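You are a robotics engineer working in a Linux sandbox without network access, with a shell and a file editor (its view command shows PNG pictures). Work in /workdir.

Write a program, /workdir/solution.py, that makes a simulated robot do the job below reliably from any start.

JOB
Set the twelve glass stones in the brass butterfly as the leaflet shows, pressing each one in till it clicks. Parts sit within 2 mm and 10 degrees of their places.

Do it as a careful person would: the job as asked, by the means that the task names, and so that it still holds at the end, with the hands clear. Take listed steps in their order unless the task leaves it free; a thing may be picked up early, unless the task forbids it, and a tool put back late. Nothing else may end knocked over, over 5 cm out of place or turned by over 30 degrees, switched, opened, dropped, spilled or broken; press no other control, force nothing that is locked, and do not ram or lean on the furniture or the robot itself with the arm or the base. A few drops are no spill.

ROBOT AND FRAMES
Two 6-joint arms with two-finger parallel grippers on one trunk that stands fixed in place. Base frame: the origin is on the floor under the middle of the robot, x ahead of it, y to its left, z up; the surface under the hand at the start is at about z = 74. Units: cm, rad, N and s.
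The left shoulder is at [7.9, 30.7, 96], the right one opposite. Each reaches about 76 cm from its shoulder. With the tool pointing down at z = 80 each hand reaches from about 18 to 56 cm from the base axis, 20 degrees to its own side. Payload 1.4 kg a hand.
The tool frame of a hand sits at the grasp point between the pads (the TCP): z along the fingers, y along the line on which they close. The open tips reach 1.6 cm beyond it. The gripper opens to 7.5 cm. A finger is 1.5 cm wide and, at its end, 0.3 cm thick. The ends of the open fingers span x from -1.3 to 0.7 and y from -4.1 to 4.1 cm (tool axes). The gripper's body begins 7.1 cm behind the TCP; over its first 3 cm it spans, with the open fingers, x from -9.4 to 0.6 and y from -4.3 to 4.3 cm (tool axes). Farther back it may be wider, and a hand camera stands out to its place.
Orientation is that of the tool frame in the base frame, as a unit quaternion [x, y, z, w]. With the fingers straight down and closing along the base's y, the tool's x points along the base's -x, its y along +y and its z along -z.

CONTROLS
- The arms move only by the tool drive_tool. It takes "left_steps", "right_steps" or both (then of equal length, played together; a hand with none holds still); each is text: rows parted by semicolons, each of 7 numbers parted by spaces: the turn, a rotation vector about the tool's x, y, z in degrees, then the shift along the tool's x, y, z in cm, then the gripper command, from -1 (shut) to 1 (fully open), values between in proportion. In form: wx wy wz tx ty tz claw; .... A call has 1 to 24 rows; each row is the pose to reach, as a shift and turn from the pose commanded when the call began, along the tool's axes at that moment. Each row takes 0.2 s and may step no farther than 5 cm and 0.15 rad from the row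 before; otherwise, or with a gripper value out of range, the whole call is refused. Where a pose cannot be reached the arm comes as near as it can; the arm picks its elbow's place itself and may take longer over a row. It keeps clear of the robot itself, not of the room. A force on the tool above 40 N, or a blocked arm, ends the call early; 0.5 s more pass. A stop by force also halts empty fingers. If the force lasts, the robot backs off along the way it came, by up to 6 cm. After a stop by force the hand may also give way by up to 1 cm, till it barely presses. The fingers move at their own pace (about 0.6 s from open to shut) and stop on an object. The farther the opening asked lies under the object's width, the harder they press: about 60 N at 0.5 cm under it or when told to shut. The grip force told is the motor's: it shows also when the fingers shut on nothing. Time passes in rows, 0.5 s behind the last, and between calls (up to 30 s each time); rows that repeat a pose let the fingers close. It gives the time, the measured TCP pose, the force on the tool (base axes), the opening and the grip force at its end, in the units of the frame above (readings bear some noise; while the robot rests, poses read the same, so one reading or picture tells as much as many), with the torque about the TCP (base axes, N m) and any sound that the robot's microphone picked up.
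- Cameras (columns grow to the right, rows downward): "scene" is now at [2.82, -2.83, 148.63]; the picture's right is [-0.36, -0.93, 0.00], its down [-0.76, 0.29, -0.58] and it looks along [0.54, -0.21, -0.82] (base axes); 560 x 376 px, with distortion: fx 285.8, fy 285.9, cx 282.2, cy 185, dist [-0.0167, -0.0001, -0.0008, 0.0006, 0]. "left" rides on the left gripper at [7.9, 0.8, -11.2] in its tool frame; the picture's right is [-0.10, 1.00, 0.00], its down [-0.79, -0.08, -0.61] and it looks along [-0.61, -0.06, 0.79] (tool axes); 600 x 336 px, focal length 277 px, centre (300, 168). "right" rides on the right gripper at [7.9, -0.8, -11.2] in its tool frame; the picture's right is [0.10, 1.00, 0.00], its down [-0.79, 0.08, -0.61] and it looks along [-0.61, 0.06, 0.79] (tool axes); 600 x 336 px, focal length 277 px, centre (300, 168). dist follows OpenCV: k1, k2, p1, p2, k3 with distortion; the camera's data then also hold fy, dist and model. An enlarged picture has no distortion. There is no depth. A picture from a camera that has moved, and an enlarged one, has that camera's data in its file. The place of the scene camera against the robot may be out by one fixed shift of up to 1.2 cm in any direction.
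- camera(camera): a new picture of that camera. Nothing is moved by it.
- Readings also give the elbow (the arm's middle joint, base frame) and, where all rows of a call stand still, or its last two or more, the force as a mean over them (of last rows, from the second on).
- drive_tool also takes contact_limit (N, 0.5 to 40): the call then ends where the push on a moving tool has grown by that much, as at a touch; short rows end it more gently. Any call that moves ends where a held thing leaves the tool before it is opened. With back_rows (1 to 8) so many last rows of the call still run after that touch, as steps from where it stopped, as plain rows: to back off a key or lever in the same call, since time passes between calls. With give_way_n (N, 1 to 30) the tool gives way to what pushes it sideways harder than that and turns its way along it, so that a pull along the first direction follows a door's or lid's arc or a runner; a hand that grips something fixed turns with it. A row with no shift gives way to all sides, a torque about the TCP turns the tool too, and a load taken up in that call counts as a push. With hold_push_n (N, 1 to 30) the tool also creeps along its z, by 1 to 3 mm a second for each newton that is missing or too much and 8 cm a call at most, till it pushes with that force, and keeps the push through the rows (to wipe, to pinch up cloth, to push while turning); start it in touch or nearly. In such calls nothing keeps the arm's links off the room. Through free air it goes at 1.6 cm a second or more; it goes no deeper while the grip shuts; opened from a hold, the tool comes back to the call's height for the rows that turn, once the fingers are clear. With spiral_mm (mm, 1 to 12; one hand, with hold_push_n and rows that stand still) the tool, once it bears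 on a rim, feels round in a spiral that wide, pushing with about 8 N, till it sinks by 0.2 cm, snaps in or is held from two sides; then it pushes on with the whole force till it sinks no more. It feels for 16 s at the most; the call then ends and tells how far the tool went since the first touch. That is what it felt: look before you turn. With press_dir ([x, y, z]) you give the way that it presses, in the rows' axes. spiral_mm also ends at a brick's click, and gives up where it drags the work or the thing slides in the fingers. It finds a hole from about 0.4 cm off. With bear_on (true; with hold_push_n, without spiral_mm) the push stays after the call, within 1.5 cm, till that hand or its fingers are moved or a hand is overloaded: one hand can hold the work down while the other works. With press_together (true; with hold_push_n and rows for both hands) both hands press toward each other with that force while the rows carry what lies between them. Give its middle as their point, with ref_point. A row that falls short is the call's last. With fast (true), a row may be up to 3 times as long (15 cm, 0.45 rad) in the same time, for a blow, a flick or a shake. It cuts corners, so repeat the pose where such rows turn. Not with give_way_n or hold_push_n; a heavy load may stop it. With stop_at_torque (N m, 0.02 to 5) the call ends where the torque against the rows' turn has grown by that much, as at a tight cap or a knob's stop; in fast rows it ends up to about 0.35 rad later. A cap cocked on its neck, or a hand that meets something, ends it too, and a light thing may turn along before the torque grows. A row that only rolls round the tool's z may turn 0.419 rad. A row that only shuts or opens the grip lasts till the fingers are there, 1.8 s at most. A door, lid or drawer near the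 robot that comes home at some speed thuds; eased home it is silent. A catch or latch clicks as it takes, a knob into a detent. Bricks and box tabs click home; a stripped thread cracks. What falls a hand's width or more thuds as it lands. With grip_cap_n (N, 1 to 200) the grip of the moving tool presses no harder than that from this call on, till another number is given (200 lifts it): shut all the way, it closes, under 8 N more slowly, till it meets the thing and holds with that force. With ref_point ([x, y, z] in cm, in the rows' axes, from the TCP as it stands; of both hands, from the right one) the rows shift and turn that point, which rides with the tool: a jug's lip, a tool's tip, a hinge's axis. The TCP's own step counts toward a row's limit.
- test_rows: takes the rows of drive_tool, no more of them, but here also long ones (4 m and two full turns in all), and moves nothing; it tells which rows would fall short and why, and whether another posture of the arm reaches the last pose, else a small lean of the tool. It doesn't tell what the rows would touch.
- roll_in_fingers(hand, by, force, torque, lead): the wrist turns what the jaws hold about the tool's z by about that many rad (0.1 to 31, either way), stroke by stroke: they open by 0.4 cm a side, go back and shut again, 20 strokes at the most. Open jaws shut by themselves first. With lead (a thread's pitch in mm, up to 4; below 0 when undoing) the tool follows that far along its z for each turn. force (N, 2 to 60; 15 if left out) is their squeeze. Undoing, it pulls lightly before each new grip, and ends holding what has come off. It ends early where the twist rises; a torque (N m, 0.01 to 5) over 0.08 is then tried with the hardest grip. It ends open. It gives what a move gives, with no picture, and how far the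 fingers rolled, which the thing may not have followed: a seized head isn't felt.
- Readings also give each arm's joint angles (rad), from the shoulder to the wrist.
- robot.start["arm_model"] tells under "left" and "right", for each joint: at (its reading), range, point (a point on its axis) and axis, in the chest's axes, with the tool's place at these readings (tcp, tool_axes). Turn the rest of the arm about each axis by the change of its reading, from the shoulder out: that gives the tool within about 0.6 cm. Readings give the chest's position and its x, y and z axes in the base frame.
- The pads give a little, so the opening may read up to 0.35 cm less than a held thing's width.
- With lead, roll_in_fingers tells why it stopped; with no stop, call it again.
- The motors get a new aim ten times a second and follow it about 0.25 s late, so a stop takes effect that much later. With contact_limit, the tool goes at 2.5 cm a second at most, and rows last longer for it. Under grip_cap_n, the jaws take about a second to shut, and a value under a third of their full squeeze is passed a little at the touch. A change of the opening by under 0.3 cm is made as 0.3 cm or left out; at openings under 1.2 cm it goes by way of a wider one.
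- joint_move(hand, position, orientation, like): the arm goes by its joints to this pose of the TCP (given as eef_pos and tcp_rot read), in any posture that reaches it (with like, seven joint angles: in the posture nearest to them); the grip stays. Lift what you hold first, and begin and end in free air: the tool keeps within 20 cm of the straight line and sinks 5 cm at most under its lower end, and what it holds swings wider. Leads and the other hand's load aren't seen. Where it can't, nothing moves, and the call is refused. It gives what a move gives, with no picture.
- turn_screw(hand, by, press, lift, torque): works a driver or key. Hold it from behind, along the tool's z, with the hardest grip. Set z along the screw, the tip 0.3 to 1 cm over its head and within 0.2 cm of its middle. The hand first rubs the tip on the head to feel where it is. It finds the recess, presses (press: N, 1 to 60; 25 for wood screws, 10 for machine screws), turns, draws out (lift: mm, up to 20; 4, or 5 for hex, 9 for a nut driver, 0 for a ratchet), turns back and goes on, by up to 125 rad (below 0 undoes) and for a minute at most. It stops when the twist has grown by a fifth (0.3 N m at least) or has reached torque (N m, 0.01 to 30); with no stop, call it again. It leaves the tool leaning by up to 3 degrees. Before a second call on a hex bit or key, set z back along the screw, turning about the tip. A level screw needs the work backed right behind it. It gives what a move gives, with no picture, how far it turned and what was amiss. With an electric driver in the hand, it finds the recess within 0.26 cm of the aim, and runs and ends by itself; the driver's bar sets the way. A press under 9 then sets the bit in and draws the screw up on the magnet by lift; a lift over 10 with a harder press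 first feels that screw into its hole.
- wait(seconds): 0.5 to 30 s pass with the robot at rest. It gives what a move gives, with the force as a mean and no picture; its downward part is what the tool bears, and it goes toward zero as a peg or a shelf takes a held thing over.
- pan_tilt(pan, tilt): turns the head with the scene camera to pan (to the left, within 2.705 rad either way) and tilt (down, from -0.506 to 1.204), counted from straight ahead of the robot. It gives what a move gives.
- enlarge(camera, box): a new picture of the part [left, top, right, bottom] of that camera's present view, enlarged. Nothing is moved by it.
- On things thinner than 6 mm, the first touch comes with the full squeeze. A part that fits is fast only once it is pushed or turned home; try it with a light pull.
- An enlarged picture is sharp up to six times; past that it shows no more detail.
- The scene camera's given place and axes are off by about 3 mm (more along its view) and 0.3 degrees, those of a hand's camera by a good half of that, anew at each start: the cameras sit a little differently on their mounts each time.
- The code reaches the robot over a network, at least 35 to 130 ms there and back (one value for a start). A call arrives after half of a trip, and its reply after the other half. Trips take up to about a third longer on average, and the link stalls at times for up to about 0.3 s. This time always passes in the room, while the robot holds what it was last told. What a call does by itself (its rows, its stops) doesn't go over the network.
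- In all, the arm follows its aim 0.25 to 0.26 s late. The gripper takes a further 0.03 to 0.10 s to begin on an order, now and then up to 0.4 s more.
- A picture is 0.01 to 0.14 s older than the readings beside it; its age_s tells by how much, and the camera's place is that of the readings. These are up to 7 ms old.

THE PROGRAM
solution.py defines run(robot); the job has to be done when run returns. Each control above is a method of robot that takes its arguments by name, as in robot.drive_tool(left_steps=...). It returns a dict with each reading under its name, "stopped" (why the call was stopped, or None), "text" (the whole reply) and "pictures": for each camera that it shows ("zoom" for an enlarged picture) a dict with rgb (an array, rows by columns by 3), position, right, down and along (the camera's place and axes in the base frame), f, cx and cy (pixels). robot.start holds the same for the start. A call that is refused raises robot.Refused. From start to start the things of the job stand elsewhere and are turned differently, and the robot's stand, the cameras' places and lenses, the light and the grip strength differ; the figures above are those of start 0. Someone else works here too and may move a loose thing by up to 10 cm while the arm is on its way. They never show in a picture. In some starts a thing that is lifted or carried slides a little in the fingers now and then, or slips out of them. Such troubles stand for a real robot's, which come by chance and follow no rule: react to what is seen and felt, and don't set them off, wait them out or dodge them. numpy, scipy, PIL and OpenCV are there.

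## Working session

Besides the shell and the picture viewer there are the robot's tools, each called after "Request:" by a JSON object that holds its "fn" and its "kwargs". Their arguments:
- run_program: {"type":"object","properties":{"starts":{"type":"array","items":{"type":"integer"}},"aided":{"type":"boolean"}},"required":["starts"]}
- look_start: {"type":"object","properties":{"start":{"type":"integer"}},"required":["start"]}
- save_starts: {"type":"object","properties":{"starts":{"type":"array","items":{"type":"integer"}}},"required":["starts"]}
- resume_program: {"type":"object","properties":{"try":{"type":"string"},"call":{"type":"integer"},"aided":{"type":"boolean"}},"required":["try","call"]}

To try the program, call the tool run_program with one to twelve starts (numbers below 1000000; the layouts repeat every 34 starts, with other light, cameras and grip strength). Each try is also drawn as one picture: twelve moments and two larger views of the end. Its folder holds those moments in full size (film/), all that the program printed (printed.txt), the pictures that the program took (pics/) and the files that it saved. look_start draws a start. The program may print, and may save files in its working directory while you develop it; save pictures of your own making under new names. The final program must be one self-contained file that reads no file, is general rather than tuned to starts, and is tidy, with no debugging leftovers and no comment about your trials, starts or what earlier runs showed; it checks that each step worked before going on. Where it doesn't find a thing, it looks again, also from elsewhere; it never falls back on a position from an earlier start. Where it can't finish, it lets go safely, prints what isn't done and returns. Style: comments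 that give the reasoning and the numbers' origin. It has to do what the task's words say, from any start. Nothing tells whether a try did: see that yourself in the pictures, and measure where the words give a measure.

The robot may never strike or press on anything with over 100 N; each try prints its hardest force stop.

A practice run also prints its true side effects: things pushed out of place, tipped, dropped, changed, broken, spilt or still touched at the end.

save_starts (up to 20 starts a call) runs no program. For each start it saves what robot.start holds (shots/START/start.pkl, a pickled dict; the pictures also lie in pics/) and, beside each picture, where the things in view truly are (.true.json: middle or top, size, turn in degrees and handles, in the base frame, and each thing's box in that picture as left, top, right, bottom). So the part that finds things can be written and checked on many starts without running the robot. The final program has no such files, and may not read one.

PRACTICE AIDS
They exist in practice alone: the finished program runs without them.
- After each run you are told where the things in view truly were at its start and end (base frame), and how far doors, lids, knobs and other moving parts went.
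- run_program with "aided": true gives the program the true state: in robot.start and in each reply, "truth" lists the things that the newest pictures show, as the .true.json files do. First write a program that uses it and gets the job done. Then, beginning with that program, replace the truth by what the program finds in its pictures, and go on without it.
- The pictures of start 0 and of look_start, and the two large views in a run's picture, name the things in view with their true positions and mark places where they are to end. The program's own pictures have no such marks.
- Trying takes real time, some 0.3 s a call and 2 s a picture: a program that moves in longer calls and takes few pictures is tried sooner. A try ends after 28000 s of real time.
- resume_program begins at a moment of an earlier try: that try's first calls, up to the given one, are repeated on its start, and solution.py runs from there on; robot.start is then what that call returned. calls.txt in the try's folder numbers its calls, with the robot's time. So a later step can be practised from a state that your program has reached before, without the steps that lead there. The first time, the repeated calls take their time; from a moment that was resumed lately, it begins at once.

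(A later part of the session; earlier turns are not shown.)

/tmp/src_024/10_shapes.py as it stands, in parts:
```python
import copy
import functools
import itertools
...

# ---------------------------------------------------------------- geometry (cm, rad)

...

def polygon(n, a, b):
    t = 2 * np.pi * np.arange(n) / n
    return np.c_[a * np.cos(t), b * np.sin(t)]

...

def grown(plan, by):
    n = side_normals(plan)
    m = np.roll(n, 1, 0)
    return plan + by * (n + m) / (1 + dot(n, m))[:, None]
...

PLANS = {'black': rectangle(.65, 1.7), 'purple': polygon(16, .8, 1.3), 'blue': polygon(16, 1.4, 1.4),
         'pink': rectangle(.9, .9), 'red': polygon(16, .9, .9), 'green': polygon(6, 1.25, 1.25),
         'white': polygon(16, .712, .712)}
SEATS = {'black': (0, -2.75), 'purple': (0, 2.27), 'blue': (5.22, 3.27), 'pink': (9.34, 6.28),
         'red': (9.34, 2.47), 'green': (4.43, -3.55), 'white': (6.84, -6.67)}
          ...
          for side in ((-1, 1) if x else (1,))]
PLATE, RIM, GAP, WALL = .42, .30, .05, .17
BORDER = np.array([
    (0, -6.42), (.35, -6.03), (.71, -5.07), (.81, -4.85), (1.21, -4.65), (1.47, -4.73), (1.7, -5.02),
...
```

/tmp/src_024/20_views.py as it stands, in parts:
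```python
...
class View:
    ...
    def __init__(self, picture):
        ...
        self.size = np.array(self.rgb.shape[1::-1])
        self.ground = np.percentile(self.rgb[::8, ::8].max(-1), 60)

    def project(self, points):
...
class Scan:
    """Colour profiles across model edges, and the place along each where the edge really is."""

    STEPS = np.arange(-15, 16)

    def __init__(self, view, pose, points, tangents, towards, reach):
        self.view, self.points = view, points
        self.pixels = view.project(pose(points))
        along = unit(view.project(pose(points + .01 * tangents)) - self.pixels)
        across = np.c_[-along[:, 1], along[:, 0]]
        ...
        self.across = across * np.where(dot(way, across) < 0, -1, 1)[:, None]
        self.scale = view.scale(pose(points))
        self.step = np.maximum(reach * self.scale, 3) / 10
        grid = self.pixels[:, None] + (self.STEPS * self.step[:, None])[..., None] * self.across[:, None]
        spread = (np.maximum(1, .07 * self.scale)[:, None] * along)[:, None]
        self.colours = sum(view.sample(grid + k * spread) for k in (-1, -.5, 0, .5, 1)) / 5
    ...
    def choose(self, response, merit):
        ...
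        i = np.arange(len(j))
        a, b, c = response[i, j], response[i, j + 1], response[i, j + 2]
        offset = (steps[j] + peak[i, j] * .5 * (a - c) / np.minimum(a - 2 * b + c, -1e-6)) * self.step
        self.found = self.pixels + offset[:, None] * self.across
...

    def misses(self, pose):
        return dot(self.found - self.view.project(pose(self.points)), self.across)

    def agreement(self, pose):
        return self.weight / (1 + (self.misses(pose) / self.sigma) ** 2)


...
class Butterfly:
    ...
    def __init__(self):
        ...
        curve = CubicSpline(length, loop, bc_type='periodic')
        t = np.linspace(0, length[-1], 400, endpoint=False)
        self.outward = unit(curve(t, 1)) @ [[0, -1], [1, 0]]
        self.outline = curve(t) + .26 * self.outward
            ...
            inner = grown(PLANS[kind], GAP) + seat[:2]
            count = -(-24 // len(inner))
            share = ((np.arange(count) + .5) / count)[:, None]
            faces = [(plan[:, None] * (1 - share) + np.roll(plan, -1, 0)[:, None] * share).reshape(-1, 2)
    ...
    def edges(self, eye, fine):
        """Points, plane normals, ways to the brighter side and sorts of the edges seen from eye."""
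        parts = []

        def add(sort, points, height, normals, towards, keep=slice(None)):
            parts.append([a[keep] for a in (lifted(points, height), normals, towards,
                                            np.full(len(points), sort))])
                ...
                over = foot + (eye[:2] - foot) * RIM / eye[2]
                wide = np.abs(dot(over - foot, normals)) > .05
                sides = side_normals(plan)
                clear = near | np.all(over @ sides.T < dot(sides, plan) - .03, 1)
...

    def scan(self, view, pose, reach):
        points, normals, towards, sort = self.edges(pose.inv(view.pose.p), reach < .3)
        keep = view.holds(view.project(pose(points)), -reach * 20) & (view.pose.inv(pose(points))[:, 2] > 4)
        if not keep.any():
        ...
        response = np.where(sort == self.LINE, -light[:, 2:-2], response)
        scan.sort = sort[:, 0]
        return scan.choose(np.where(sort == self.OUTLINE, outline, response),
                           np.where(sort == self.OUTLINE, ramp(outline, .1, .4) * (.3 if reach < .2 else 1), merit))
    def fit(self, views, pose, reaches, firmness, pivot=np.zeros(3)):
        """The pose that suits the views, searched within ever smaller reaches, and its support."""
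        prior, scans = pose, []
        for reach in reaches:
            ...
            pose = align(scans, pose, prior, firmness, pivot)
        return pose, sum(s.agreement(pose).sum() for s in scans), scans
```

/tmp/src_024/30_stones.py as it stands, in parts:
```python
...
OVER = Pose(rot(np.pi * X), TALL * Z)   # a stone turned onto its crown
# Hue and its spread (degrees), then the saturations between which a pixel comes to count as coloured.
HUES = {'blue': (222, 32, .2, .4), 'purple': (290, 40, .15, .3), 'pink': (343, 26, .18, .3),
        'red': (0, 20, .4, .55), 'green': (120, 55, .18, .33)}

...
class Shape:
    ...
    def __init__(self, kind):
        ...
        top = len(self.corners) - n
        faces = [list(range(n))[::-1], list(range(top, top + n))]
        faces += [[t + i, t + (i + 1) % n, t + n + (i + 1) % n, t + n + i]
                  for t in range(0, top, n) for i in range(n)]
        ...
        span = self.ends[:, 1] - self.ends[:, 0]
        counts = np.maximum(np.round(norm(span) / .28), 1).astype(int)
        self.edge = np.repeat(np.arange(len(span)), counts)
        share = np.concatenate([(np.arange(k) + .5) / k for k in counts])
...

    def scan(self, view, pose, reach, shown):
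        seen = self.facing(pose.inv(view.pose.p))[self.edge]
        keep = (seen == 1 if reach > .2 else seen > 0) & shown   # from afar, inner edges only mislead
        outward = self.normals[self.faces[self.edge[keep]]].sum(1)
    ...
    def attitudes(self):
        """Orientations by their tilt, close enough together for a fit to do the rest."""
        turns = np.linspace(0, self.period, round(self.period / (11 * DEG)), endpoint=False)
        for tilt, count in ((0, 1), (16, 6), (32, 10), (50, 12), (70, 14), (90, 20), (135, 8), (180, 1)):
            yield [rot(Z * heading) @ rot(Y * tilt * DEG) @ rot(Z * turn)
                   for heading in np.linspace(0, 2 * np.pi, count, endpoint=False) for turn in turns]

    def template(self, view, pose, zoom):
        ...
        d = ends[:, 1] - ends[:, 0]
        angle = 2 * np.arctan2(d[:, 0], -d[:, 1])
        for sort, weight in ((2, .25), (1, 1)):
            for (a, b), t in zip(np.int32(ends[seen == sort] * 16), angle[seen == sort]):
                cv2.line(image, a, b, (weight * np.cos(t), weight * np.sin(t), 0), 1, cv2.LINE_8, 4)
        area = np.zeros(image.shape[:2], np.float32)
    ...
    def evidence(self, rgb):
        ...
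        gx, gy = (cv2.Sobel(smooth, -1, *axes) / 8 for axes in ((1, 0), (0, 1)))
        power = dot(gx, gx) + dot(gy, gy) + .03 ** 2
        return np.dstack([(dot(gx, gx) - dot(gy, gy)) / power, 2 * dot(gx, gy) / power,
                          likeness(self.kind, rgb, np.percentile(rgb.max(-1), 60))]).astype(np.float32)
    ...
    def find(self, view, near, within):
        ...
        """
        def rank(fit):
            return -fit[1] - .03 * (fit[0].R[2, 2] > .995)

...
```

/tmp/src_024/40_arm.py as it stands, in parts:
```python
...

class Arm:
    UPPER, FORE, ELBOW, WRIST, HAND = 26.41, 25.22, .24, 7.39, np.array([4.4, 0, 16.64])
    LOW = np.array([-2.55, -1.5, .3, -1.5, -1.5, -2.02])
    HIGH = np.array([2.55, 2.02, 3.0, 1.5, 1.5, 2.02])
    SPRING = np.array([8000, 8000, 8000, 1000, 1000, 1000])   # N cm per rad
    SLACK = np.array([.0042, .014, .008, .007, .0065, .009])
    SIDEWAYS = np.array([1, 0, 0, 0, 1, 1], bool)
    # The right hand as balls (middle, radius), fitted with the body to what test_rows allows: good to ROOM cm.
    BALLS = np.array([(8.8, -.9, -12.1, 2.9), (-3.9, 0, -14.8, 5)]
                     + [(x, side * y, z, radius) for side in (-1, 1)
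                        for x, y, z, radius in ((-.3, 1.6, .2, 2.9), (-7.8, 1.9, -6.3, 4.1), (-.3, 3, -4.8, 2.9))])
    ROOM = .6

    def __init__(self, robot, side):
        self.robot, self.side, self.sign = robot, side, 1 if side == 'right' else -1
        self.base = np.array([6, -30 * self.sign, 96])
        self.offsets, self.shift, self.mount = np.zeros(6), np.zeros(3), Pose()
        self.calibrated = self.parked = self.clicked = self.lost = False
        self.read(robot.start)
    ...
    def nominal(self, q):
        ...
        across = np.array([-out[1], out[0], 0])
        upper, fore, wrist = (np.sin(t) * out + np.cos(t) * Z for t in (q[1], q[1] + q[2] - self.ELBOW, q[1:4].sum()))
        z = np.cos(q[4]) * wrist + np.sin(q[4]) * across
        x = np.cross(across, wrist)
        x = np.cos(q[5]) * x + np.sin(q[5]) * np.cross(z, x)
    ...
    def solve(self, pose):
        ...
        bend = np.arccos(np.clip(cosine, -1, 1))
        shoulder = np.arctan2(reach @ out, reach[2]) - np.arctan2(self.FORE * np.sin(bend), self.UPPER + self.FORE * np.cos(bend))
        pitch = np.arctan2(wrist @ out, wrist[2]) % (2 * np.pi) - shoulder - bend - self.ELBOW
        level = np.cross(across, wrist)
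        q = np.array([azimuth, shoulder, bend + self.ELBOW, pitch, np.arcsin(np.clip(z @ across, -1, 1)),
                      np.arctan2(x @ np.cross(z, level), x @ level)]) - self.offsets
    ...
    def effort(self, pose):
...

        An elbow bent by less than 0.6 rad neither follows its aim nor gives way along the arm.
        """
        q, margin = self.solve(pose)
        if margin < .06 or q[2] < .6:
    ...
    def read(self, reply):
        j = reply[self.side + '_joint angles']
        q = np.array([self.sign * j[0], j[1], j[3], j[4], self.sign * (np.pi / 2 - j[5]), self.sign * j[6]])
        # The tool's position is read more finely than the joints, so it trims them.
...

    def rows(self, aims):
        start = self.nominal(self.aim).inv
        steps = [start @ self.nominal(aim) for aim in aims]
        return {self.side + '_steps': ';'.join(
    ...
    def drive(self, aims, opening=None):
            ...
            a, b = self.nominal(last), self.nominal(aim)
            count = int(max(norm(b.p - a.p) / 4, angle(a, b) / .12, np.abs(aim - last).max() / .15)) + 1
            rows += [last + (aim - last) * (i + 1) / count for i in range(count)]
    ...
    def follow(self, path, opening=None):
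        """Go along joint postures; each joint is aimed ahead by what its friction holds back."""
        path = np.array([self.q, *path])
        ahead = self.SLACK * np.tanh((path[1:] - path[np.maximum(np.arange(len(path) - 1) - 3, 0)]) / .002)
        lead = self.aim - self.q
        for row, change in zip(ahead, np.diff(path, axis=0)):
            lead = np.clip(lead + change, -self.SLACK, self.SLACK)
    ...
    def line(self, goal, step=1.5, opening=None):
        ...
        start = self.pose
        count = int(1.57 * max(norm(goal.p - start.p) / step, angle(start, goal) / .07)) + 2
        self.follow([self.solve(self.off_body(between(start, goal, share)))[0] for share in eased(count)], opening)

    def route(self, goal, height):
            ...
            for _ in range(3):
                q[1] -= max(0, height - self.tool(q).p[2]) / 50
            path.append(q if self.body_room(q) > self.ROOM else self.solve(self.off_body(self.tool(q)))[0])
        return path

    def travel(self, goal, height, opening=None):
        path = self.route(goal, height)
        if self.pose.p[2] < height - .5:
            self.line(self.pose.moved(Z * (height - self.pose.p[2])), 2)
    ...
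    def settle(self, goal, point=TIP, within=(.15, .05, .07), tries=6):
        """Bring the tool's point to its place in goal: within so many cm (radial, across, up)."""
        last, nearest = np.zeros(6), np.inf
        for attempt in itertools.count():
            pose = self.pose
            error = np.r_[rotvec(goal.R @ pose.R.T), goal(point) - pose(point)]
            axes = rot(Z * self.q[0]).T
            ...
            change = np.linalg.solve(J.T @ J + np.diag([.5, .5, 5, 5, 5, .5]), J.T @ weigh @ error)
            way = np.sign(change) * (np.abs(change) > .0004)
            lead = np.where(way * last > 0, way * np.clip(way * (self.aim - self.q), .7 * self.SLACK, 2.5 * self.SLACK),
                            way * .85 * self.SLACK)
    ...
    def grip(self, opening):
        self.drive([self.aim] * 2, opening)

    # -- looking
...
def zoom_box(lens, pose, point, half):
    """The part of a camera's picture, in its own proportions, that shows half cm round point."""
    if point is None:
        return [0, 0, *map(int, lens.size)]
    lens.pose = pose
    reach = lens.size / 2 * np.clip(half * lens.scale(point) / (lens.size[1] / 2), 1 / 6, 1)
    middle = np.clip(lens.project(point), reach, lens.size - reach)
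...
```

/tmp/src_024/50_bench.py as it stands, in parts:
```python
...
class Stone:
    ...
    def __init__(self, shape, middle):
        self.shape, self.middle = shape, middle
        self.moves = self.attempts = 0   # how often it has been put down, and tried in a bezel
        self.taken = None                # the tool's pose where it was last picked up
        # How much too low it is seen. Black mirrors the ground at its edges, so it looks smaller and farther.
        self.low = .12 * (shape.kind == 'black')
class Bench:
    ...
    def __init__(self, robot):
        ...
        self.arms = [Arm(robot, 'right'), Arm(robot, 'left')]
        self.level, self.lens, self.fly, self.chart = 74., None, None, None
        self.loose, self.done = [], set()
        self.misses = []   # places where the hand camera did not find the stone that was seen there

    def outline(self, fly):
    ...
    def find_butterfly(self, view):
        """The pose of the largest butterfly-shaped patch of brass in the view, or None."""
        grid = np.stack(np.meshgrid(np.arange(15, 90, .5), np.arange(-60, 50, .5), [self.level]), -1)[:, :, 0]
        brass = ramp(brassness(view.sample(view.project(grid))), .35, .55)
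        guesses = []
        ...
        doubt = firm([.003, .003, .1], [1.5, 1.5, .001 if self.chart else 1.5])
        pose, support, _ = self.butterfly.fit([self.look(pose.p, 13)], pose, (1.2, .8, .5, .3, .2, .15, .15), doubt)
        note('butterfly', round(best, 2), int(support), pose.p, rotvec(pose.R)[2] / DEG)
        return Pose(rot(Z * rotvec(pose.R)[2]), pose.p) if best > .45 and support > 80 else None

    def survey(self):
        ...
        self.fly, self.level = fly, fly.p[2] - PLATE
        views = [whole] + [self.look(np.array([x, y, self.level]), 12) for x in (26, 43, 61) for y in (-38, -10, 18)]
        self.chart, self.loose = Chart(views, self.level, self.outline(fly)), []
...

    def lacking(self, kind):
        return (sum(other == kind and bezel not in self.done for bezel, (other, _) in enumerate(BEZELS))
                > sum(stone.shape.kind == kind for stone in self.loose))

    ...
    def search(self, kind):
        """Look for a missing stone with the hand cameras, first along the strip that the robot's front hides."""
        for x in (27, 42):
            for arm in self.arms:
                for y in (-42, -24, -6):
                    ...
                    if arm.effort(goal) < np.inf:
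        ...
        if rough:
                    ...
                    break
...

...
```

```bash
cd /workdir && python3 - <<'E'
import re
def edit(name, pairs):
    p='src/'+name; s=open(p).read()
    for a,b in pairs:
        assert s.count(a)==1,(name,a,s.count(a))
        s=s.replace(a,b)
    open(p,'w').write(s)

edit('10_shapes.py',[
('import copy\n','''"""Set the twelve glass stones in the brass butterfly in the leaflet's order, pressing each in till it clicks.

A bezel leaves its stone 0.05 cm of play, while the arms' readings err by millimetres and degrees. So:

1. With the arms aside, the scene camera charts the table: butterfly, loose stones, free ground, other things.
2. Each arm learns the errors of its joints from views of the butterfly.
3. A stone is looked at closely, taken, and looked at again in the fingers. One that lies badly or in the way
   is first put down elsewhere. A butterfly beyond easy reach is drawn nearer, and slid back at the end.
4. With stone and bezel seen in one picture, the stone is worked in corner first and pressed till it clicks.

Whenever a check fails, the hand puts down what it holds and the table is looked at afresh.
Units are cm, rad and N, with angles written in degrees where DEG follows.
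"""
import collections
import copy
'''),
('# ---------------------------------------------------------------- geometry (cm, rad)','# ---------------------------------------------------------------- geometry'),
('''def polygon(n, a, b):
''','''def polygon(n, a, b):
    """n corners on an ellipse with these half axes, anticlockwise like all plans here."""
'''),
('''def grown(plan, by):
''','''def grown(plan, by):
    """The plan with each side moved outward."""
'''),
('''PLANS = {''','''# The kit's measures, all taken from close pictures of it.
# The stones' outlines; round and oval ones are cut with 16 sides.
PLANS = {'''),
('''SEATS = {''','''# The bezels' middles in the order of the leaflet's steps. The butterfly's frame lies on top of its plate,
# x towards the right wing's tip and y towards the head; the left wing mirrors the right.
SEATS = {'''),
('''PLATE, RIM, GAP, WALL = .42, .30, .05, .17
''','''PLATE, RIM = .42, .30   # the plate's thickness, and the bezels' height over it
GAP, WALL = .05, .17    # a bezel's play round its stone, and its wall's thickness
# What is engraved on the right wing: a line 0.26 cm inside the plate's edge, from tail to head, and five veins.
'''),
])

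edit('20_views.py',[
('''        self.ground = np.percentile(self.rgb[::8, ::8].max(-1), 60)
''','''        self.ground = np.percentile(self.rgb[::8, ::8].max(-1), 60)   # the brightness of what fills most of it
'''),
('''    """Colour profiles across model edges, and the place along each where the edge really is."""

    STEPS = np.arange(-15, 16)
''','''    """Colour profiles across model edges, and the place along each where the edge really is.

    A profile runs the way of towards and has ten samples to the reach (cm) within which the edge is sought.
    It is averaged over 0.14 cm of the edge's length against the grain.
    """

    STEPS = np.arange(-15, 16)
'''),
('''        self.scale = view.scale(pose(points))
        self.step = np.maximum(reach * self.scale, 3) / 10
''','''        scale = view.scale(pose(points))
        self.step = np.maximum(reach * scale, 3) / 10   # edges are blurred over some 3 pixels
'''),
('np.maximum(1, .07 * self.scale)','np.maximum(1, .07 * scale)'),
('''        a, b, c = response[i, j], response[i, j + 1], response[i, j + 2]
''','''        a, b, c = response[i, j], response[i, j + 1], response[i, j + 2]   # a parabola through these tops the peak
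'''),
('''    def misses(self, pose):
''','''    def misses(self, pose):
        """How many pixels each found edge lies beside the model's."""
'''),
('''    def agreement(self, pose):
''','''    def agreement(self, pose):
        """For each point, 1 if a clear edge lies right on the model's, falling to 0 otherwise."""
'''),
('''        t = np.linspace(0, length[-1], 400, endpoint=False)
''','''        t = np.linspace(0, length[-1], 400, endpoint=False)   # a point every 0.25 cm, as on the veins
'''),
('''            count = -(-24 // len(inner))
''','''            count = -(-24 // len(inner))   # points to a side, for 24 or more round each bezel
'''),
('''        """Points, plane normals, ways to the brighter side and sorts of the edges seen from eye."""
''','''        """Points, plane normals, ways to the brighter side and sorts of the edges seen from eye.

        Lines and bezels lie only 0.3 cm or so apart, so they count only once the search is that fine.
        """
'''),
('''                wide = np.abs(dot(over - foot, normals)) > .05
''','''                wide = np.abs(dot(over - foot, normals)) > .05   # a narrower band is lost in the blur
'''),
('''    def scan(self, view, pose, reach):
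        points, normals''','''    def scan(self, view, pose, reach):
        """Seek the outline as a step in brassness, lines as dips in light and walls as steps in light."""
        points, normals'''),
('''        scan.sort = sort[:, 0]
''','''        # The rounded outline is the least exact of the three, so it has little say at the end.
'''),
('''        """The pose that suits the views, searched within ever smaller reaches, and its support."""
''','''        """The pose that suits the views, sought within ever smaller reaches, and how many edge points agree."""
'''),
('for s in scans), scans','for s in scans)'),
])

edit('30_stones.py',[
('''# Hue and its spread (degrees), then the saturations between which a pixel comes to count as coloured.
''','''# Hue and its spread (degrees), then the saturations between which a pixel comes to count as coloured.
# They are read off pictures of the stones, and kept wide for the cameras' colour casts.
'''),
('''        faces = [list(range(n))[::-1], list(range(top, top + n))]
''','''        faces = [list(range(n))[::-1], list(range(top, top + n))]   # foot and crown, then the facets between
'''),
('''        counts = np.maximum(np.round(norm(span) / .28), 1).astype(int)
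''','''        counts = np.maximum(np.round(norm(span) / .28), 1).astype(int)   # one on the smallest stone's sides
'''),
('''    def scan(self, view, pose, reach, shown):
''','''    def scan(self, view, pose, reach, shown):
        """Seek steps in colour; on the silhouette those count most that have the stone's colour only inside."""
'''),
('''        """Orientations by their tilt, close enough together for a fit to do the rest."""
''','''        """Orientations by their tilt, close enough together for a fit to do the rest.

        Most stones lie upright or lean on a rim or edge, so small tilts are covered most finely.
        """
'''),
('''        angle = 2 * np.arctan2(d[:, 0], -d[:, 1])
        for sort, weight in ((2, .25), (1, 1)):
            for (a, b), t in zip(np.int32(ends[seen == sort] * 16), angle[seen == sort]):
''','''        doubled = 2 * np.arctan2(d[:, 0], -d[:, 1])
        for sort, weight in ((2, .25), (1, 1)):   # inner edges are fainter than the silhouette
            for (a, b), t in zip(np.int32(ends[seen == sort] * 16), doubled[seen == sort]):
'''),
('''        power = dot(gx, gx) + dot(gy, gy) + .03 ** 2
''','''        power = dot(gx, gx) + dot(gy, gy) + .03 ** 2   # slopes under 0.03 are grain
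'''),
('''        def rank(fit):
''','''        def rank(fit):   # upright is the likeliest, which settles a near tie
'''),
])

edit('35_fingers.py',[
('''    """The tool's true pose in the frame of these hand views, from the dark outline of the fingertips."""
''','''    """The tool's true pose in the frame of these hand views, from the dark outline of the fingertips.

    The outline, as measured in the hand's pictures, is each finger's slanting back and its end. Only a shift
    is sought, of about the 0.2 cm by which a camera may sit off its given place; a turn passes for the wrist's.
    """
'''),
])

edit('36_chart.py',[
('''def disc(radius):
''','''def disc(radius):
    """A round brush for the chart."""
'''),
('''        even = cv2.morphologyEx(np.uint8((edge < .03)''','''        # Slopes under 0.03 are grain, and what is darker than 70 is the robot or not seen at all.
        even = cv2.morphologyEx(np.uint8((edge < .03)'''),
('''            area = mask.sum() / FINE ** 2
''','''            area = mask.sum() / FINE ** 2   # cm2; a sheet or a box's flap may be grey too, but is smaller
'''),
('''            core, radius = disc(''','''            # The colour has to fill the stone's middle and be missing 0.7 cm outside it.
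            core, radius = disc('''),
('''    """Points on the fingers, wherever they are between these widths, and on the rest of the hand."""
''','''    """Points on the fingers, wherever they are between these widths.

    By the robot's data a finger widens from 1.2 cm at its end to the body's 9.4 cm, and is 0.3 cm thick at first.
    """
'''),
('''# The gripper's body as the robot's data give it, with the wrist behind it, and the camera as a ball.
# Leaning the hand till it touches the table shows 1 cm more on the body's far side and 1.8 cm round the lens.
''','''# The gripper's body as the robot's data give it, with the wrist behind it, and the camera as a ball.
# The leans at which the hand meets the table give 1 cm more on the body's far side and 1.8 cm round the lens.
'''),
('''    """Heights over the chart: as seen, widened for the doubt about where things stand, and only the sure ones."""
''','''    """Heights over the chart: as seen, widened for the doubt about where things stand, and only the sure ones.

    That doubt is 0.55 cm at the fingers; 1.4 cm are kept for the body, whose shape is known less well.
    """
'''),
('''        """How much too high the points of a resting stone must have been measured."""
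''','''        """How much too high the points of a stone must have been measured, given that it rests on something."""
'''),
])

edit('40_arm.py',[
('''class Arm:
    UPPER, FORE, ELBOW, WRIST, HAND = 26.41, 25.22, .24, 7.39, np.array([4.4, 0, 16.64])
    LOW = np.array([-2.55, -1.5, .3, -1.5, -1.5, -2.02])
    HIGH = np.array([2.55, 2.02, 3.0, 1.5, 1.5, 2.02])
    SPRING = np.array([8000, 8000, 8000, 1000, 1000, 1000])   # N cm per rad
    SLACK = np.array([.0042, .014, .008, .007, .0065, .009])
    SIDEWAYS = np.array([1, 0, 0, 0, 1, 1], bool)
''','''class Arm:
    """One arm, planned in its joints, because its errors, softness and friction all lie there.

    The joints are: base, shoulder, elbow, and the wrist's pitch, yaw and roll. q is their reading and aim
    their last command; nominal(q) is the pose that the robot reads, tool(q) the pose in the world.
    """

    # From the robot's arm_model: the links' lengths, the forearm's crook and the TCP from the wrist's middle,
    UPPER, FORE, CROOK, WRIST, HAND = 26.41, 25.22, .24, 7.39, np.array([4.4, 0, 16.64])
    # and the joints' ranges less a little, with the elbow kept from snapping through straight.
    LOW = np.array([-2.55, -1.5, .3, -1.5, -1.5, -2.02])
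    HIGH = np.array([2.55, 2.02, 3.0, 1.5, 1.5, 2.02])
    # Measured on the arm: each joint's stiffness (N cm per rad), and how far friction keeps it behind its aim.
    SPRING = np.array([8000, 8000, 8000, 1000, 1000, 1000])
    SLACK = np.array([.0042, .014, .008, .007, .0065, .009])
    # Joints that bear no weight do not stick and jump; they creep after every small change of their aim.
    SIDEWAYS = np.array([1, 0, 0, 0, 1, 1], bool)
'''),
('''        self.base = np.array([6, -30 * self.sign, 96])
        self.offsets, self.shift, self.mount = np.zeros(6), np.zeros(3), Pose()
''','''        self.base = np.array([6, -30 * self.sign, 96])   # on the first joint's axis, 2 cm behind the shoulder
        # What calibration finds: the errors of the joints' readings, of the base's place and of the camera's.
        self.offsets, self.shift, self.mount = np.zeros(6), np.zeros(3), Pose()
'''),
('''        upper, fore, wrist = (np.sin(t) * out + np.cos(t) * Z for t in (q[1], q[1] + q[2] - self.ELBOW, q[1:4].sum()))
''','''        upper, fore, wrist = (np.sin(t) * out + np.cos(t) * Z
                              for t in (q[1], q[1] + q[2] - self.CROOK, q[1:4].sum()))
'''),
('''        shoulder = np.arctan2(reach @ out, reach[2]) - np.arctan2(self.FORE * np.sin(bend), self.UPPER + self.FORE * np.cos(bend))
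        pitch = np.arctan2(wrist @ out, wrist[2]) % (2 * np.pi) - shoulder - bend - self.ELBOW
''','''        shoulder = (np.arctan2(reach @ out, reach[2])
                    - np.arctan2(self.FORE * np.sin(bend), self.UPPER + self.FORE * np.cos(bend)))
        pitch = np.arctan2(wrist @ out, wrist[2]) % (2 * np.pi) - shoulder - bend - self.CROOK
'''),
('bend + self.ELBOW','bend + self.CROOK'),
('''        An elbow bent by less than 0.6 rad neither follows its aim nor gives way along the arm.
''','''        An elbow bent by less than 0.6 rad neither follows its aim nor gives way along the arm.
        A lean of 15 degrees gives the camera a good view and still lets the hand press straight down.
'''),
('''        j = reply[self.side + '_joint angles']
''','''        j = reply[self.side + '_joint angles']   # the third is fixed, and the left arm mirrors the right
'''),
('''    def rows(self, aims):
''','''    def rows(self, aims):
        """These aims as drive_tool's text, which counts from the last command."""
'''),
('''            count = int(max(norm(b.p - a.p) / 4,''','''            # A row may step 5 cm and 0.15 rad; four fifths of that are used.
            count = int(max(norm(b.p - a.p) / 4,'''),
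('''        """Go along joint postures; each joint is aimed ahead by what its friction holds back."""
''','''        """Go along joint postures; each joint is aimed ahead by what its friction holds back.

        The way a joint goes is taken over the last four rows, so that an eased ending does not drop its lead.
        """
'''),
('''        count = int(1.57 * max(norm(goal.p - start.p) / step, angle(start, goal) / .07)) + 2
''','''        count = int(np.pi / 2 * max(norm(goal.p - start.p) / step, angle(start, goal) / .07)) + 2
'''),
('''                q[1] -= max(0, height - self.tool(q).p[2]) / 50
''','''                q[1] -= max(0, height - self.tool(q).p[2]) / 50   # the shoulder lifts the hand some 50 cm a rad
'''),
('''    def travel(self, goal, height, opening=None):
''','''    def travel(self, goal, height, opening=None):
        """Up to this height, across and down."""
'''),
('''        """Bring the tool's point to its place in goal: within so many cm (radial, across, up)."""
''','''        """Bring the tool's point to its place in goal: within so many cm (radial, across, up).

        The heading has to be right within half a degree, which is 0.015 cm at the long stone's end.
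        """
'''),
('''            way = np.sign(change) * (np.abs(change) > .0004)
''','''            # A joint that is to go on keeps the lead that it has needed; one that turns back starts a little short.
            way = np.sign(change) * (np.abs(change) > .0004)
'''),
('''        self.drive([self.aim] * 2, opening)
''','''        self.drive([self.aim] * 2, opening)   # such rows last till the fingers are there
'''),
('''    """The part of a camera's picture, in its own proportions, that shows half cm round point."""
''','''    """The part of a camera's picture, in its own proportions, that shows half cm round point.

    It is never less than a sixth, since greater enlargement shows no more.
    """
'''),
])

edit('50_bench.py',[
('''        self.moves = self.attempts = 0   # how often it has been put down, and tried in a bezel
        self.taken = None                # the tool's pose where it was last picked up
''','''        self.moves = 0      # how often it has been put down
        self.taken = None   # the tool's pose where it was last picked up
'''),
('''        self.level, self.lens, self.fly, self.chart = 74., None, None, None
        self.loose, self.done = [], set()
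        self.misses = []   # places where the hand camera did not find the stone that was seen there
''','''        self.level = 74.   # the table's height as the task gives it, till it has been measured
        self.lens = self.fly = self.chart = None   # the scene camera, the butterfly's pose, the table from above
        self.loose, self.done = [], set()          # the stones yet to be set, and the bezels that are filled
        self.misses = []   # places where the hand camera did not find the stone that was seen there
'''),
('''        grid = np.stack(np.meshgrid(np.arange(15, 90, .5), np.arange(-60, 50, .5), [self.level]), -1)[:, :, 0]
''','''        # Two cells a cm over all that the arms can reach; a template of 71 holds the 30 cm butterfly however turned.
        grid = np.stack(np.meshgrid(np.arange(15, 90, .5), np.arange(-60, 50, .5), [self.level]), -1)[:, :, 0]
'''),
('pose, support, _ = self.butterfly.fit(','pose, support = self.butterfly.fit('),
('''        return Pose(rot(Z * rotvec(pose.R)[2]), pose.p) if best''','''        # In full view it matches by about 0.65 with some 800 points; less is let pass for stones lying on it.
        return Pose(rot(Z * rotvec(pose.R)[2]), pose.p) if best'''),
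('''        views = [whole] + [self.look(''','''        # A stone is only 5 pixels wide in the whole picture, so the table is gone over in nine enlarged tiles.
        views = [whole] + [self.look('''),
('''    def lacking(self, kind):
''','''    def lacking(self, kind):
        """Whether fewer loose stones of this kind are known than bezels are waiting for."""
'''),
('''        """Look for a missing stone with the hand cameras, first along the strip that the robot's front hides."""
''','''        """Look for a missing stone with the hand cameras, first along the strip that the robot's front hides.

        The places are 15 to 18 cm apart, so that the views from 15 cm over the table overlap.
        """
'''),
('''        """The butterfly as this posture of the arm has it, and the support for that."""
''','''        """The butterfly as this posture of the arm has it, and the support for that.

        A calibrated arm errs by up to 1 cm; before that (rough) by 3 cm and 6 degrees. Its edges repeat
        at such distances, so the fit sets out from five places.
        """
'''),
('doubt, pivot)[:2]','doubt, pivot)'),
('''        for turn, lean, back, height in (''','''        # Five postures that between them move every joint over the range in which it will work.
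        for turn, lean, back, height in ('''),
('''                if margin > .2 and q[2] > 1.1 or (goal.p''','''                if (margin > .2 and q[2] > 1.1) or (goal.p'''),
('''            def misses(x):
                arm.offsets, arm.shift = x[:6], x[6:]
                pairs = [(arm.tool(q) @ arm.mount, true) for q, true in sights]
                return np.concatenate([np.r_[rotvec(a.R @ b.R.T) / .003, (a.p - b.p) / .15] for a, b in pairs]
                                      + [x[:6] / [.012, .012, .012, .04, .04, .04], x[6:] / .7])

''',''),
('''            arm.mount = see_fingers(views, arm.width).inv

''','''            arm.mount = see_fingers(views, arm.width).inv
'''),
('''        sights, views = [], []
''','''        sights, views = [], []

        def misses(x):
            # A sight is good to 0.003 rad and 0.15 cm. The errors that the task allows for lie mostly in the
            # wrist (2 to 6 degrees) and in the scene camera's place (up to 1.2 cm).
            arm.offsets, arm.shift = x[:6], x[6:]
            pairs = [(arm.tool(q) @ arm.mount, true) for q, true in sights]
            return np.concatenate([np.r_[rotvec(a.R @ b.R.T) / .003, (a.p - b.p) / .15] for a, b in pairs]
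                                  + [x[:6] / [.012, .012, .012, .04, .04, .04], x[6:] / .7])

'''),
('''    def relief(self, without=None):
''','''    def relief(self, without=None):
        """The heights of all that a hand could meet, but for one stone; a loose one may lean 0.5 cm higher."""
'''),
('''        margin = 1.3 if arm.calibrated else 4
''','''        margin = 1.3 if arm.calibrated else 4   # the arm sags by up to 1 cm, and errs by 3 till calibrated
'''),
('''    def can_go(self, arm, goal):
''','''    def can_go(self, arm, goal):
        """Whether the robot agrees to the whole way there."""
'''),
])

edit('60_job.py',[
('''SURE = .17                # misreadings of a stone get a certainty of up to 0.13, true ones mostly 0.2 to 0.5
''','''SURE = .17                # a misread stone gets a certainty of up to 0.13, a rightly read one mostly 0.2 to 0.5
# Plans are ranked by costs on one scale: 1 is a slight drawback, 4 the work of putting a stone down again.
'''),
('''    """The tool closing along y, its pads centred over the origin and their lowest point at this height."""
''','''    """The tool closing along y, its pads centred over the origin and their lowest point at this height.

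    The part of a pad that gets down to the stone moves along the finger's end as the hand leans.
    """
'''),
('''class Hands(Bench):
''','''class Hands(Bench):
    """Taking a stone in the way that leaves the least work, and putting it down."""

'''),
('''        """The right arm, unless the point is well out for it and nearer to the left."""
''','''        """The right arm, unless the point is beyond its upright reach of 56 cm and nearer to the left."""
'''),
('''        def cost(option):
''','''        def cost(option):   # what has gone wrong once is not simply repeated
'''),
('''        """The stone's pose, from up to four sides if the first leave doubt; None if this arm gets no view."""
''','''        """The stone's pose, from up to four sides if the first leave doubt; None if this arm gets no view.

        Bare ground gets a certainty of about -0.3; the more views there have been, the more is asked of the best.
        """
'''),
('''            penalty += 25 * closing[2] ** 2 + (shape.kind == 'purple') * (width > 2) + (shape.kind == 'black') * (width > 2) * .5
''','''            # Taken by its ends, the long stone hides more of its bezel, and the oval can shoot out like a pip.
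            penalty += 25 * closing[2] ** 2 + {'black': .5, 'purple': 3.5}.get(shape.kind, 0) * (width > 2)
'''),
('''                        leaves[key] = 4 + 2 * stone.moves + min(unrest(shape, hand_turn(0, other) @ held.R)
                                                                + 1.5 * (other - 15 * DEG) ** 2 for other in LEANS)
                        if bezel is not None:
                            leaves[key] = min(leaves[key], self.seating(arm, shape, held, self.places(bezel), relief)[0])
''','''                        leaves[key] = 4 + 2 * stone.moves + min(unrest(shape, held, other) for other in LEANS)
                        if bezel is not None:
                            setting = self.seating(arm, shape, held, self.places(bezel), relief)[0]
                            leaves[key] = min(leaves[key], setting)
'''),
('''def unrest(shape, R):
    """The work left when a stone is let go like this: none upright, one turn on its side, two on its crown.

    Up to about 40 degrees its weight lies over its foot, so that it drops upright.
    """
    height = -((shape.corners - MIDDLE) @ R[2]).min()
    return np.interp(tilt_of(R), [0, 15, 28, 45, 90, 102, 125, 180], [0, .3, 2, 8, 10, 12, 18, 20]) + 2 * height
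''','''def unrest(shape, held, lean):
    """The work left when a stone is let go at this lean: none upright, one turn on its side, two on its crown.

    Up to about 40 degrees its weight lies over its foot, so that it drops upright.
    """
    R = hand_turn(0, lean) @ held.R
    height = -((shape.corners - MIDDLE) @ R[2]).min()
    return (np.interp(tilt_of(R), [0, 15, 28, 45, 90, 102, 125, 180], [0, .3, 2, 8, 10, 12, 18, 20])
            + 2 * height + 1.5 * (lean - 15 * DEG) ** 2)
'''),
('''        leans = sorted(LEANS, key=lambda lean: unrest(shape, hand_turn(0, lean) @ held.R) + 1.5 * (lean - 15 * DEG) ** 2)
        for lean in leans:
''','''        for lean in sorted(LEANS, key=lambda lean: unrest(shape, held, lean)):
'''),
('''        """All ways to take the stone, as (cost, tool pose, opening), counting the work that each leaves."""
''','''        """All ways to take the stone, as (cost, tool pose, opening, stone in the tool), with the work they leave."""
'''),
('''            if abs(closing[2]) > np.sin(32 * DEG):
''','''            if abs(closing[2]) > np.sin(32 * DEG):   # the pads would slide off such faces
'''),
('''        """Free spots on the table or the board, within easy reach of this arm and of the arm then."""
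''','''        """Free spots on the table or the board, within easy reach of this arm and of the arm then.

        Best is 40 cm from the arm, 32 cm or more out from the robot's front, with 5 cm free all round.
        """
'''),
('''            cost, tool, opening, held = option
            note('  grasp cost %.1f lean %.0f q' % (cost,''','''            _, tool, opening, held = option
            note('  grasp cost %.1f lean %.0f q' % (option[0],'''),
('''        tool = tool.turned(Z * rotvec(again.R @ pose.R.T)[2] * (len(shape.twins) < 16), pose(GIRDLE))
''','''        if len(shape.twins) < 16:   # a round stone's heading matters too little to follow it
            tool = tool.turned(Z * rotvec(again.R @ pose.R.T)[2], pose(GIRDLE))
'''),
('''        held.p[1] -= held(MIDDLE)[1]
''','''        held.p[1] -= held(MIDDLE)[1]   # the closing fingers centre it
'''),
('''    def check_load(self, view, benefit):
        arm, stone, held = self.load
        if arm.width < 1:
''','''    def check_load(self, view, benefit):
        """Make sure that the stone is still held, and see where it now sits in the fingers."""
        arm, stone, held = self.load
        if arm.width < 1:   # the narrowest stone is 1.3 cm wide
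'''),
('''                    later = [] if upright else [Pose(rot(Z * (self.bearing(arm, spot) + turn)), spot) @ grip_pose(other, .4)
                                                for other in LEANS[[1, -2]]]
                    options.append((cost + arm.effort(tool) + relief.cost(tool.moved(.2 * Z), fingers)
                                    + sum(min(5, arm.effort(pose) + relief.cost(pose, fingers)) for pose in later), tool))
''','''                    later = [] if upright else [Pose(rot(Z * heading), spot) @ grip_pose(other, .4)
                                                for other in LEANS[[1, -2]]]
                    cramp = sum(min(5, arm.effort(pose) + relief.cost(pose, fingers)) for pose in later)
                    options.append((cost + arm.effort(tool) + relief.cost(tool.moved(.2 * Z), fingers) + cramp, tool))
'''),
('''                for turn in np.arange(-90, 91, 30) * DEG:
                    R = hand_turn(self.bearing(arm, spot) + turn, lean)
''','''                for heading in self.bearing(arm, spot) + np.arange(-90, 91, 30) * DEG:
                    R = hand_turn(heading, lean)
'''),
('''        tool = option[1] if option else stone.taken
''','''        tool = option[1] if option else stone.taken   # with no free spot, it goes back where it came from
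'''),
('''    def release(self, arm):
''','''    def release(self, arm):
        """Take the strain off the arm, so that it does not jerk, then open a little and rise."""
'''),
('''            if self.distance(arm, stone.middle) < 71 and''','''            # Leaning as far as it may, a hand gets to the table 70 cm from its arm's base.
            if self.distance(arm, stone.middle) < 71 and'''),
('''class Job(Hands):
    def __init__(self, robot):
        super().__init__(robot)
        self.stale, self.troubles = True, 0   # whether the table has to be looked at afresh, and how often so far
        self.home, self.drags = None, 0   # where the butterfly lay before it was first drawn nearer
''','''class Job(Hands):
    """Setting the stones one after the other, and carrying on after trouble."""

    def __init__(self, robot):
        super().__init__(robot)
        self.stale, self.troubles = True, 0     # whether the table has to be looked at afresh, and how often so far
        self.home, self.drags = None, 0         # where the butterfly lay before it was drawn nearer, and how often
        self.attempts = collections.Counter()   # how often a stone has been tried in each bezel
'''),
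('''        if support < 100:
''','''        if support < 100:   # a true fit has 250 points or more, even at the tip of a wing
'''),
('''        """Set the held stone and press it till it clicks; False, with the stone still held, if that fails."""
''','''        """Set the held stone and press it till it clicks; False, with the stone still held, if this grip won't do.

        After two attempts in one grip, the fault more likely lies with the grip or with what was seen.
        """
'''),
('for attempt in range(5):','for attempt in range(2):'),
('''            if cost > 7 + 2 * stone.moves:
''','''            if cost > 7 + 2 * stone.moves:   # a new grip would be less trouble
'''),
('self.press(arm, seat @ held.inv, held.p, stone.attempts)','self.press(arm, seat @ held.inv, held.p, self.attempts[bezel])'),
('''                self.release(arm)
                return True
        return False
''','''                self.release(arm)
                return True
        raise Trouble(f'the {shape.kind} stone does not click in')
'''),
('''        for turn in np.roll([180, 160, 270, 0, 90], -stone.attempts) * DEG:
''','''        for turn in np.roll([180, 160, 200, 270, 180, 90, 0], -self.attempts[bezel]) * DEG:
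'''),
('''        def at(tilt, back, up):
''','''        def at(tilt, back, up):
            """The tool's pose with the stone tilted and held back by these shares, and its corner so high."""
'''),
('(2 if stone.attempts else 1.5)','(2 if self.attempts[bezel] else 1.5)'),
('''        path = [(at(1, 1, up), 0 * Z) for up''','''        # Down past the rim, onto the floor, into the corner, a wriggle to seat it there, and then flat.
        path = [(at(1, 1, up), 0 * Z) for up'''),
('        stone.attempts += 1\n','        self.attempts[bezel] += 1\n'),
('''        # Other stones must leave room for the fingers, and more room if that was not enough.
''','''        # Other stones must leave 1.8 cm for the fingers, and more if that was not enough.
'''),
('''    def sweep(self, target):
''','''    def sweep(self, target):
        """The ground that the butterfly passes over on its way to target."""
'''),
('''    def in_the_way(self, target):
''','''    def in_the_way(self, target):
        """The loose stones that it would push along; those that lie on it ride with it."""
'''),
('''        cost, target = min(options, key=lambda option: option[0] + .3''','''        _, target = min(options, key=lambda option: option[0] + .3'''),
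('''        if self.span(self.fly) < self.span(target) + 2:
''','''        if self.span(self.fly) < self.span(target) + 2:   # too little gain for the trouble
'''),
('''        arm.follow([arm.pushing(tool.moved(Z * up), -force * Z, TIP) for up, force in ((.3, 0), (.1, 0), (0, 1), (0, 2), (0, 2))])
        arm.grip(width - .5)
''','''        # The wall is only 0.3 cm high, so the fingertips bear lightly on the plate while they close.
        arm.follow([arm.pushing(tool.moved(Z * up), -force * Z, TIP)
                    for up, force in ((.3, 0), (.1, 0), (0, 1), (0, 2), (0, 2))])
        arm.grip(width - .5)
'''),
('''            count = int(max(norm(goal.p - tool.p) / .3, angle(goal, tool) / .02)) + 2
''','''            count = int(max(norm(goal.p - tool.p) / .3, angle(goal, tool) / .02)) + 2   # 1.5 cm a second
'''),
('''        self.release(arm)
        self.survey()
''','''        self.release(arm)
        self.survey()   # this shows how far it has got; the caller drags again if need be
'''),
('''        print(f'Not done: stones not set: {", ".join(missing)}.' if missing else 'All twelve stones are set.')
''','''        print(f'Not done: stones not set: {", ".join(missing)}.' if missing else 'All twelve stones are set.')


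def run(robot):
    Job(robot).run()
'''),
])
E
cat > fin.sh <<'E'
cd /workdir; cat src/*.py | grep -v '^ *note(' > solution.py; python3 -c "import ast;ast.parse(open('solution.py').read())"
E
sh fin.sh; awk 'length>120{print FILENAME":"FNR": "length}' solution.py; grep -n "note\b\|truth\|rel(" solution.py; wc solution.py
```

```text
solution.py:626: 123
solution.py:676: 130
solution.py:736: 121
solution.py:1193: 123
solution.py:1756: 121
  1876  13518 101525 solution.py
```

```bash
cd /workdir && for n in 626 676 736 1193 1756; do sed -n "$((n-1)),$((n+1))p" solution.py; echo --; done; grep -n "scan\.scale\|\.sort\b\|ELBOW\|\.attempts" solution.py
```

```text
        # The table's top runs from its near edge to the back of the chart.
        self.top = paint(np.zeros_like(wings), cv2.convexHull(np.float32(np.r_[CELLS[self.bare > 0], CELLS[-1]]))[:, 0], 1)
        # Whatever is thicker than a stone with its shadow is another thing, and so is all that hangs on it.
--
        weight = self.table + np.float32(1e-3)
        ground = cv2.GaussianBlur(np.float32(rgb.min(-1)) * weight, (0, 0), 4 * FINE) / cv2.GaussianBlur(weight, (0, 0), 4 * FINE)
        # A stone has bare ground round it, unlike its picture in the leaflet or a figure on the tray.
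--
        fingers, body = pose(fingers), pose(HAND_BODY)
        sure, tight, roomy = (fingers[:, 2] - read_chart(chart, fingers) for chart in (self.sure, self.exact, self.near))
        above = self.room(body)
--
        # Five postures that between them move every joint over the range in which it will work.
        for turn, lean, back, height in ((0, 20, 8, 16), (-45, 25, 4, 10), (0, 35, 16, 11), (45, 25, 4, 10), (0, 5, 7, 9)):
            # With the elbow nearly straight the readings err by up to 1.6 cm more than in the working range,
--
            cost = max(56, self.span(target)) + .15 * np.hypot(x, y) + .02 * abs(turn)
            if cost < options[0][0] and not any(read_chart(blocked, self.outline(between(self.fly, target, share))).any()
                                                for share in (1, .7, .4)):
--
1599:        self.attempts = collections.Counter()   # how often a stone has been tried in each bezel
1632:                self.press(arm, seat @ held.inv, held.p, self.attempts[bezel])
1662:        for turn in np.roll([180, 160, 200, 270, 180, 90, 0], -self.attempts[bezel]) * DEG:
1677:        push = way * (2 if self.attempts[bezel] else 1.5) / (outward[k] @ normals[k])
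1687:        self.attempts[bezel] += 1
```

```bash
cd /workdir && cat > dev/ed.py <<'E'
def edit(name, pairs):
    p='/workdir/src/'+name; s=open(p).read()
    for a,b in pairs:
        assert s.count(a)==1,(name,a,s.count(a))
        s=s.replace(a,b)
    open(p,'w').write(s)
E
python3 - <<'E'
import sys; sys.path.insert(0,'dev')
from ed import edit
edit('36_chart.py',[
('''        self.top = paint(np.zeros_like(wings), cv2.convexHull(np.float32(np.r_[CELLS[self.bare > 0], CELLS[-1]]))[:, 0], 1)
''','''        hull = cv2.convexHull(np.float32(np.r_[CELLS[self.bare > 0], CELLS[-1]]))[:, 0]
        self.top = paint(np.zeros_like(wings), hull, 1)
'''),
('''        weight = self.table + np.float32(1e-3)
        ground = cv2.GaussianBlur(np.float32(rgb.min(-1)) * weight, (0, 0), 4 * FINE) / cv2.GaussianBlur(weight, (0, 0), 4 * FINE)
''','''        weight = self.table + np.float32(1e-3)
        light, cover = (cv2.GaussianBlur(np.float32(a), (0, 0), 4 * FINE) for a in (rgb.min(-1) * weight, weight))
        ground = light / cover   # the bare table's brightness round each cell
'''),
('''        sure, tight, roomy = (fingers[:, 2] - read_chart(chart, fingers) for chart in (self.sure, self.exact, self.near))
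''','''        sure, tight, roomy = (fingers[:, 2] - read_chart(chart, fingers)
                              for chart in (self.sure, self.exact, self.near))
'''),
('''    By the robot's data a finger widens from 1.2 cm at its end to the body's 9.4 cm, and is 0.3 cm thick at first.
''','''    A finger is a wedge, 1.2 cm wide and 0.3 cm thick at its end, that widens at 45 degrees away from the camera.
'''),
])
edit('50_bench.py',[
('''        for turn, lean, back, height in ((0, 20, 8, 16), (-45, 25, 4, 10), (0, 35, 16, 11), (45, 25, 4, 10), (0, 5, 7, 9)):
''','''        postures = (0, 20, 8, 16), (-45, 25, 4, 10), (0, 35, 16, 11), (45, 25, 4, 10), (0, 5, 7, 9)
        for turn, lean, back, height in postures:
'''),
('A stone is only 5 pixels wide in the whole picture, so the table is gone over in nine enlarged tiles.','The smallest stone is 5 pixels wide in the whole picture, so the table is gone over in nine enlarged tiles.'),
])
edit('60_job.py',[
('''            if cost < options[0][0] and not any(read_chart(blocked, self.outline(between(self.fly, target, share))).any()
                                                for share in (1, .7, .4)):
''','''            way = (self.outline(between(self.fly, target, share)) for share in (1, .7, .4))
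            if cost < options[0][0] and not any(read_chart(blocked, outline).any() for outline in way):
'''),
('Taken by its ends, the long stone hides more of its bezel, and the oval can shoot out like a pip.','Taken by its ends, the long stone turns more easily in the pads, and the oval can shoot out like a pip.'),
])
E
sh fin.sh; awk 'length>120{print FILENAME":"FNR": "length}' solution.py; sh mk.sh x5
```

```text
(no output)
```

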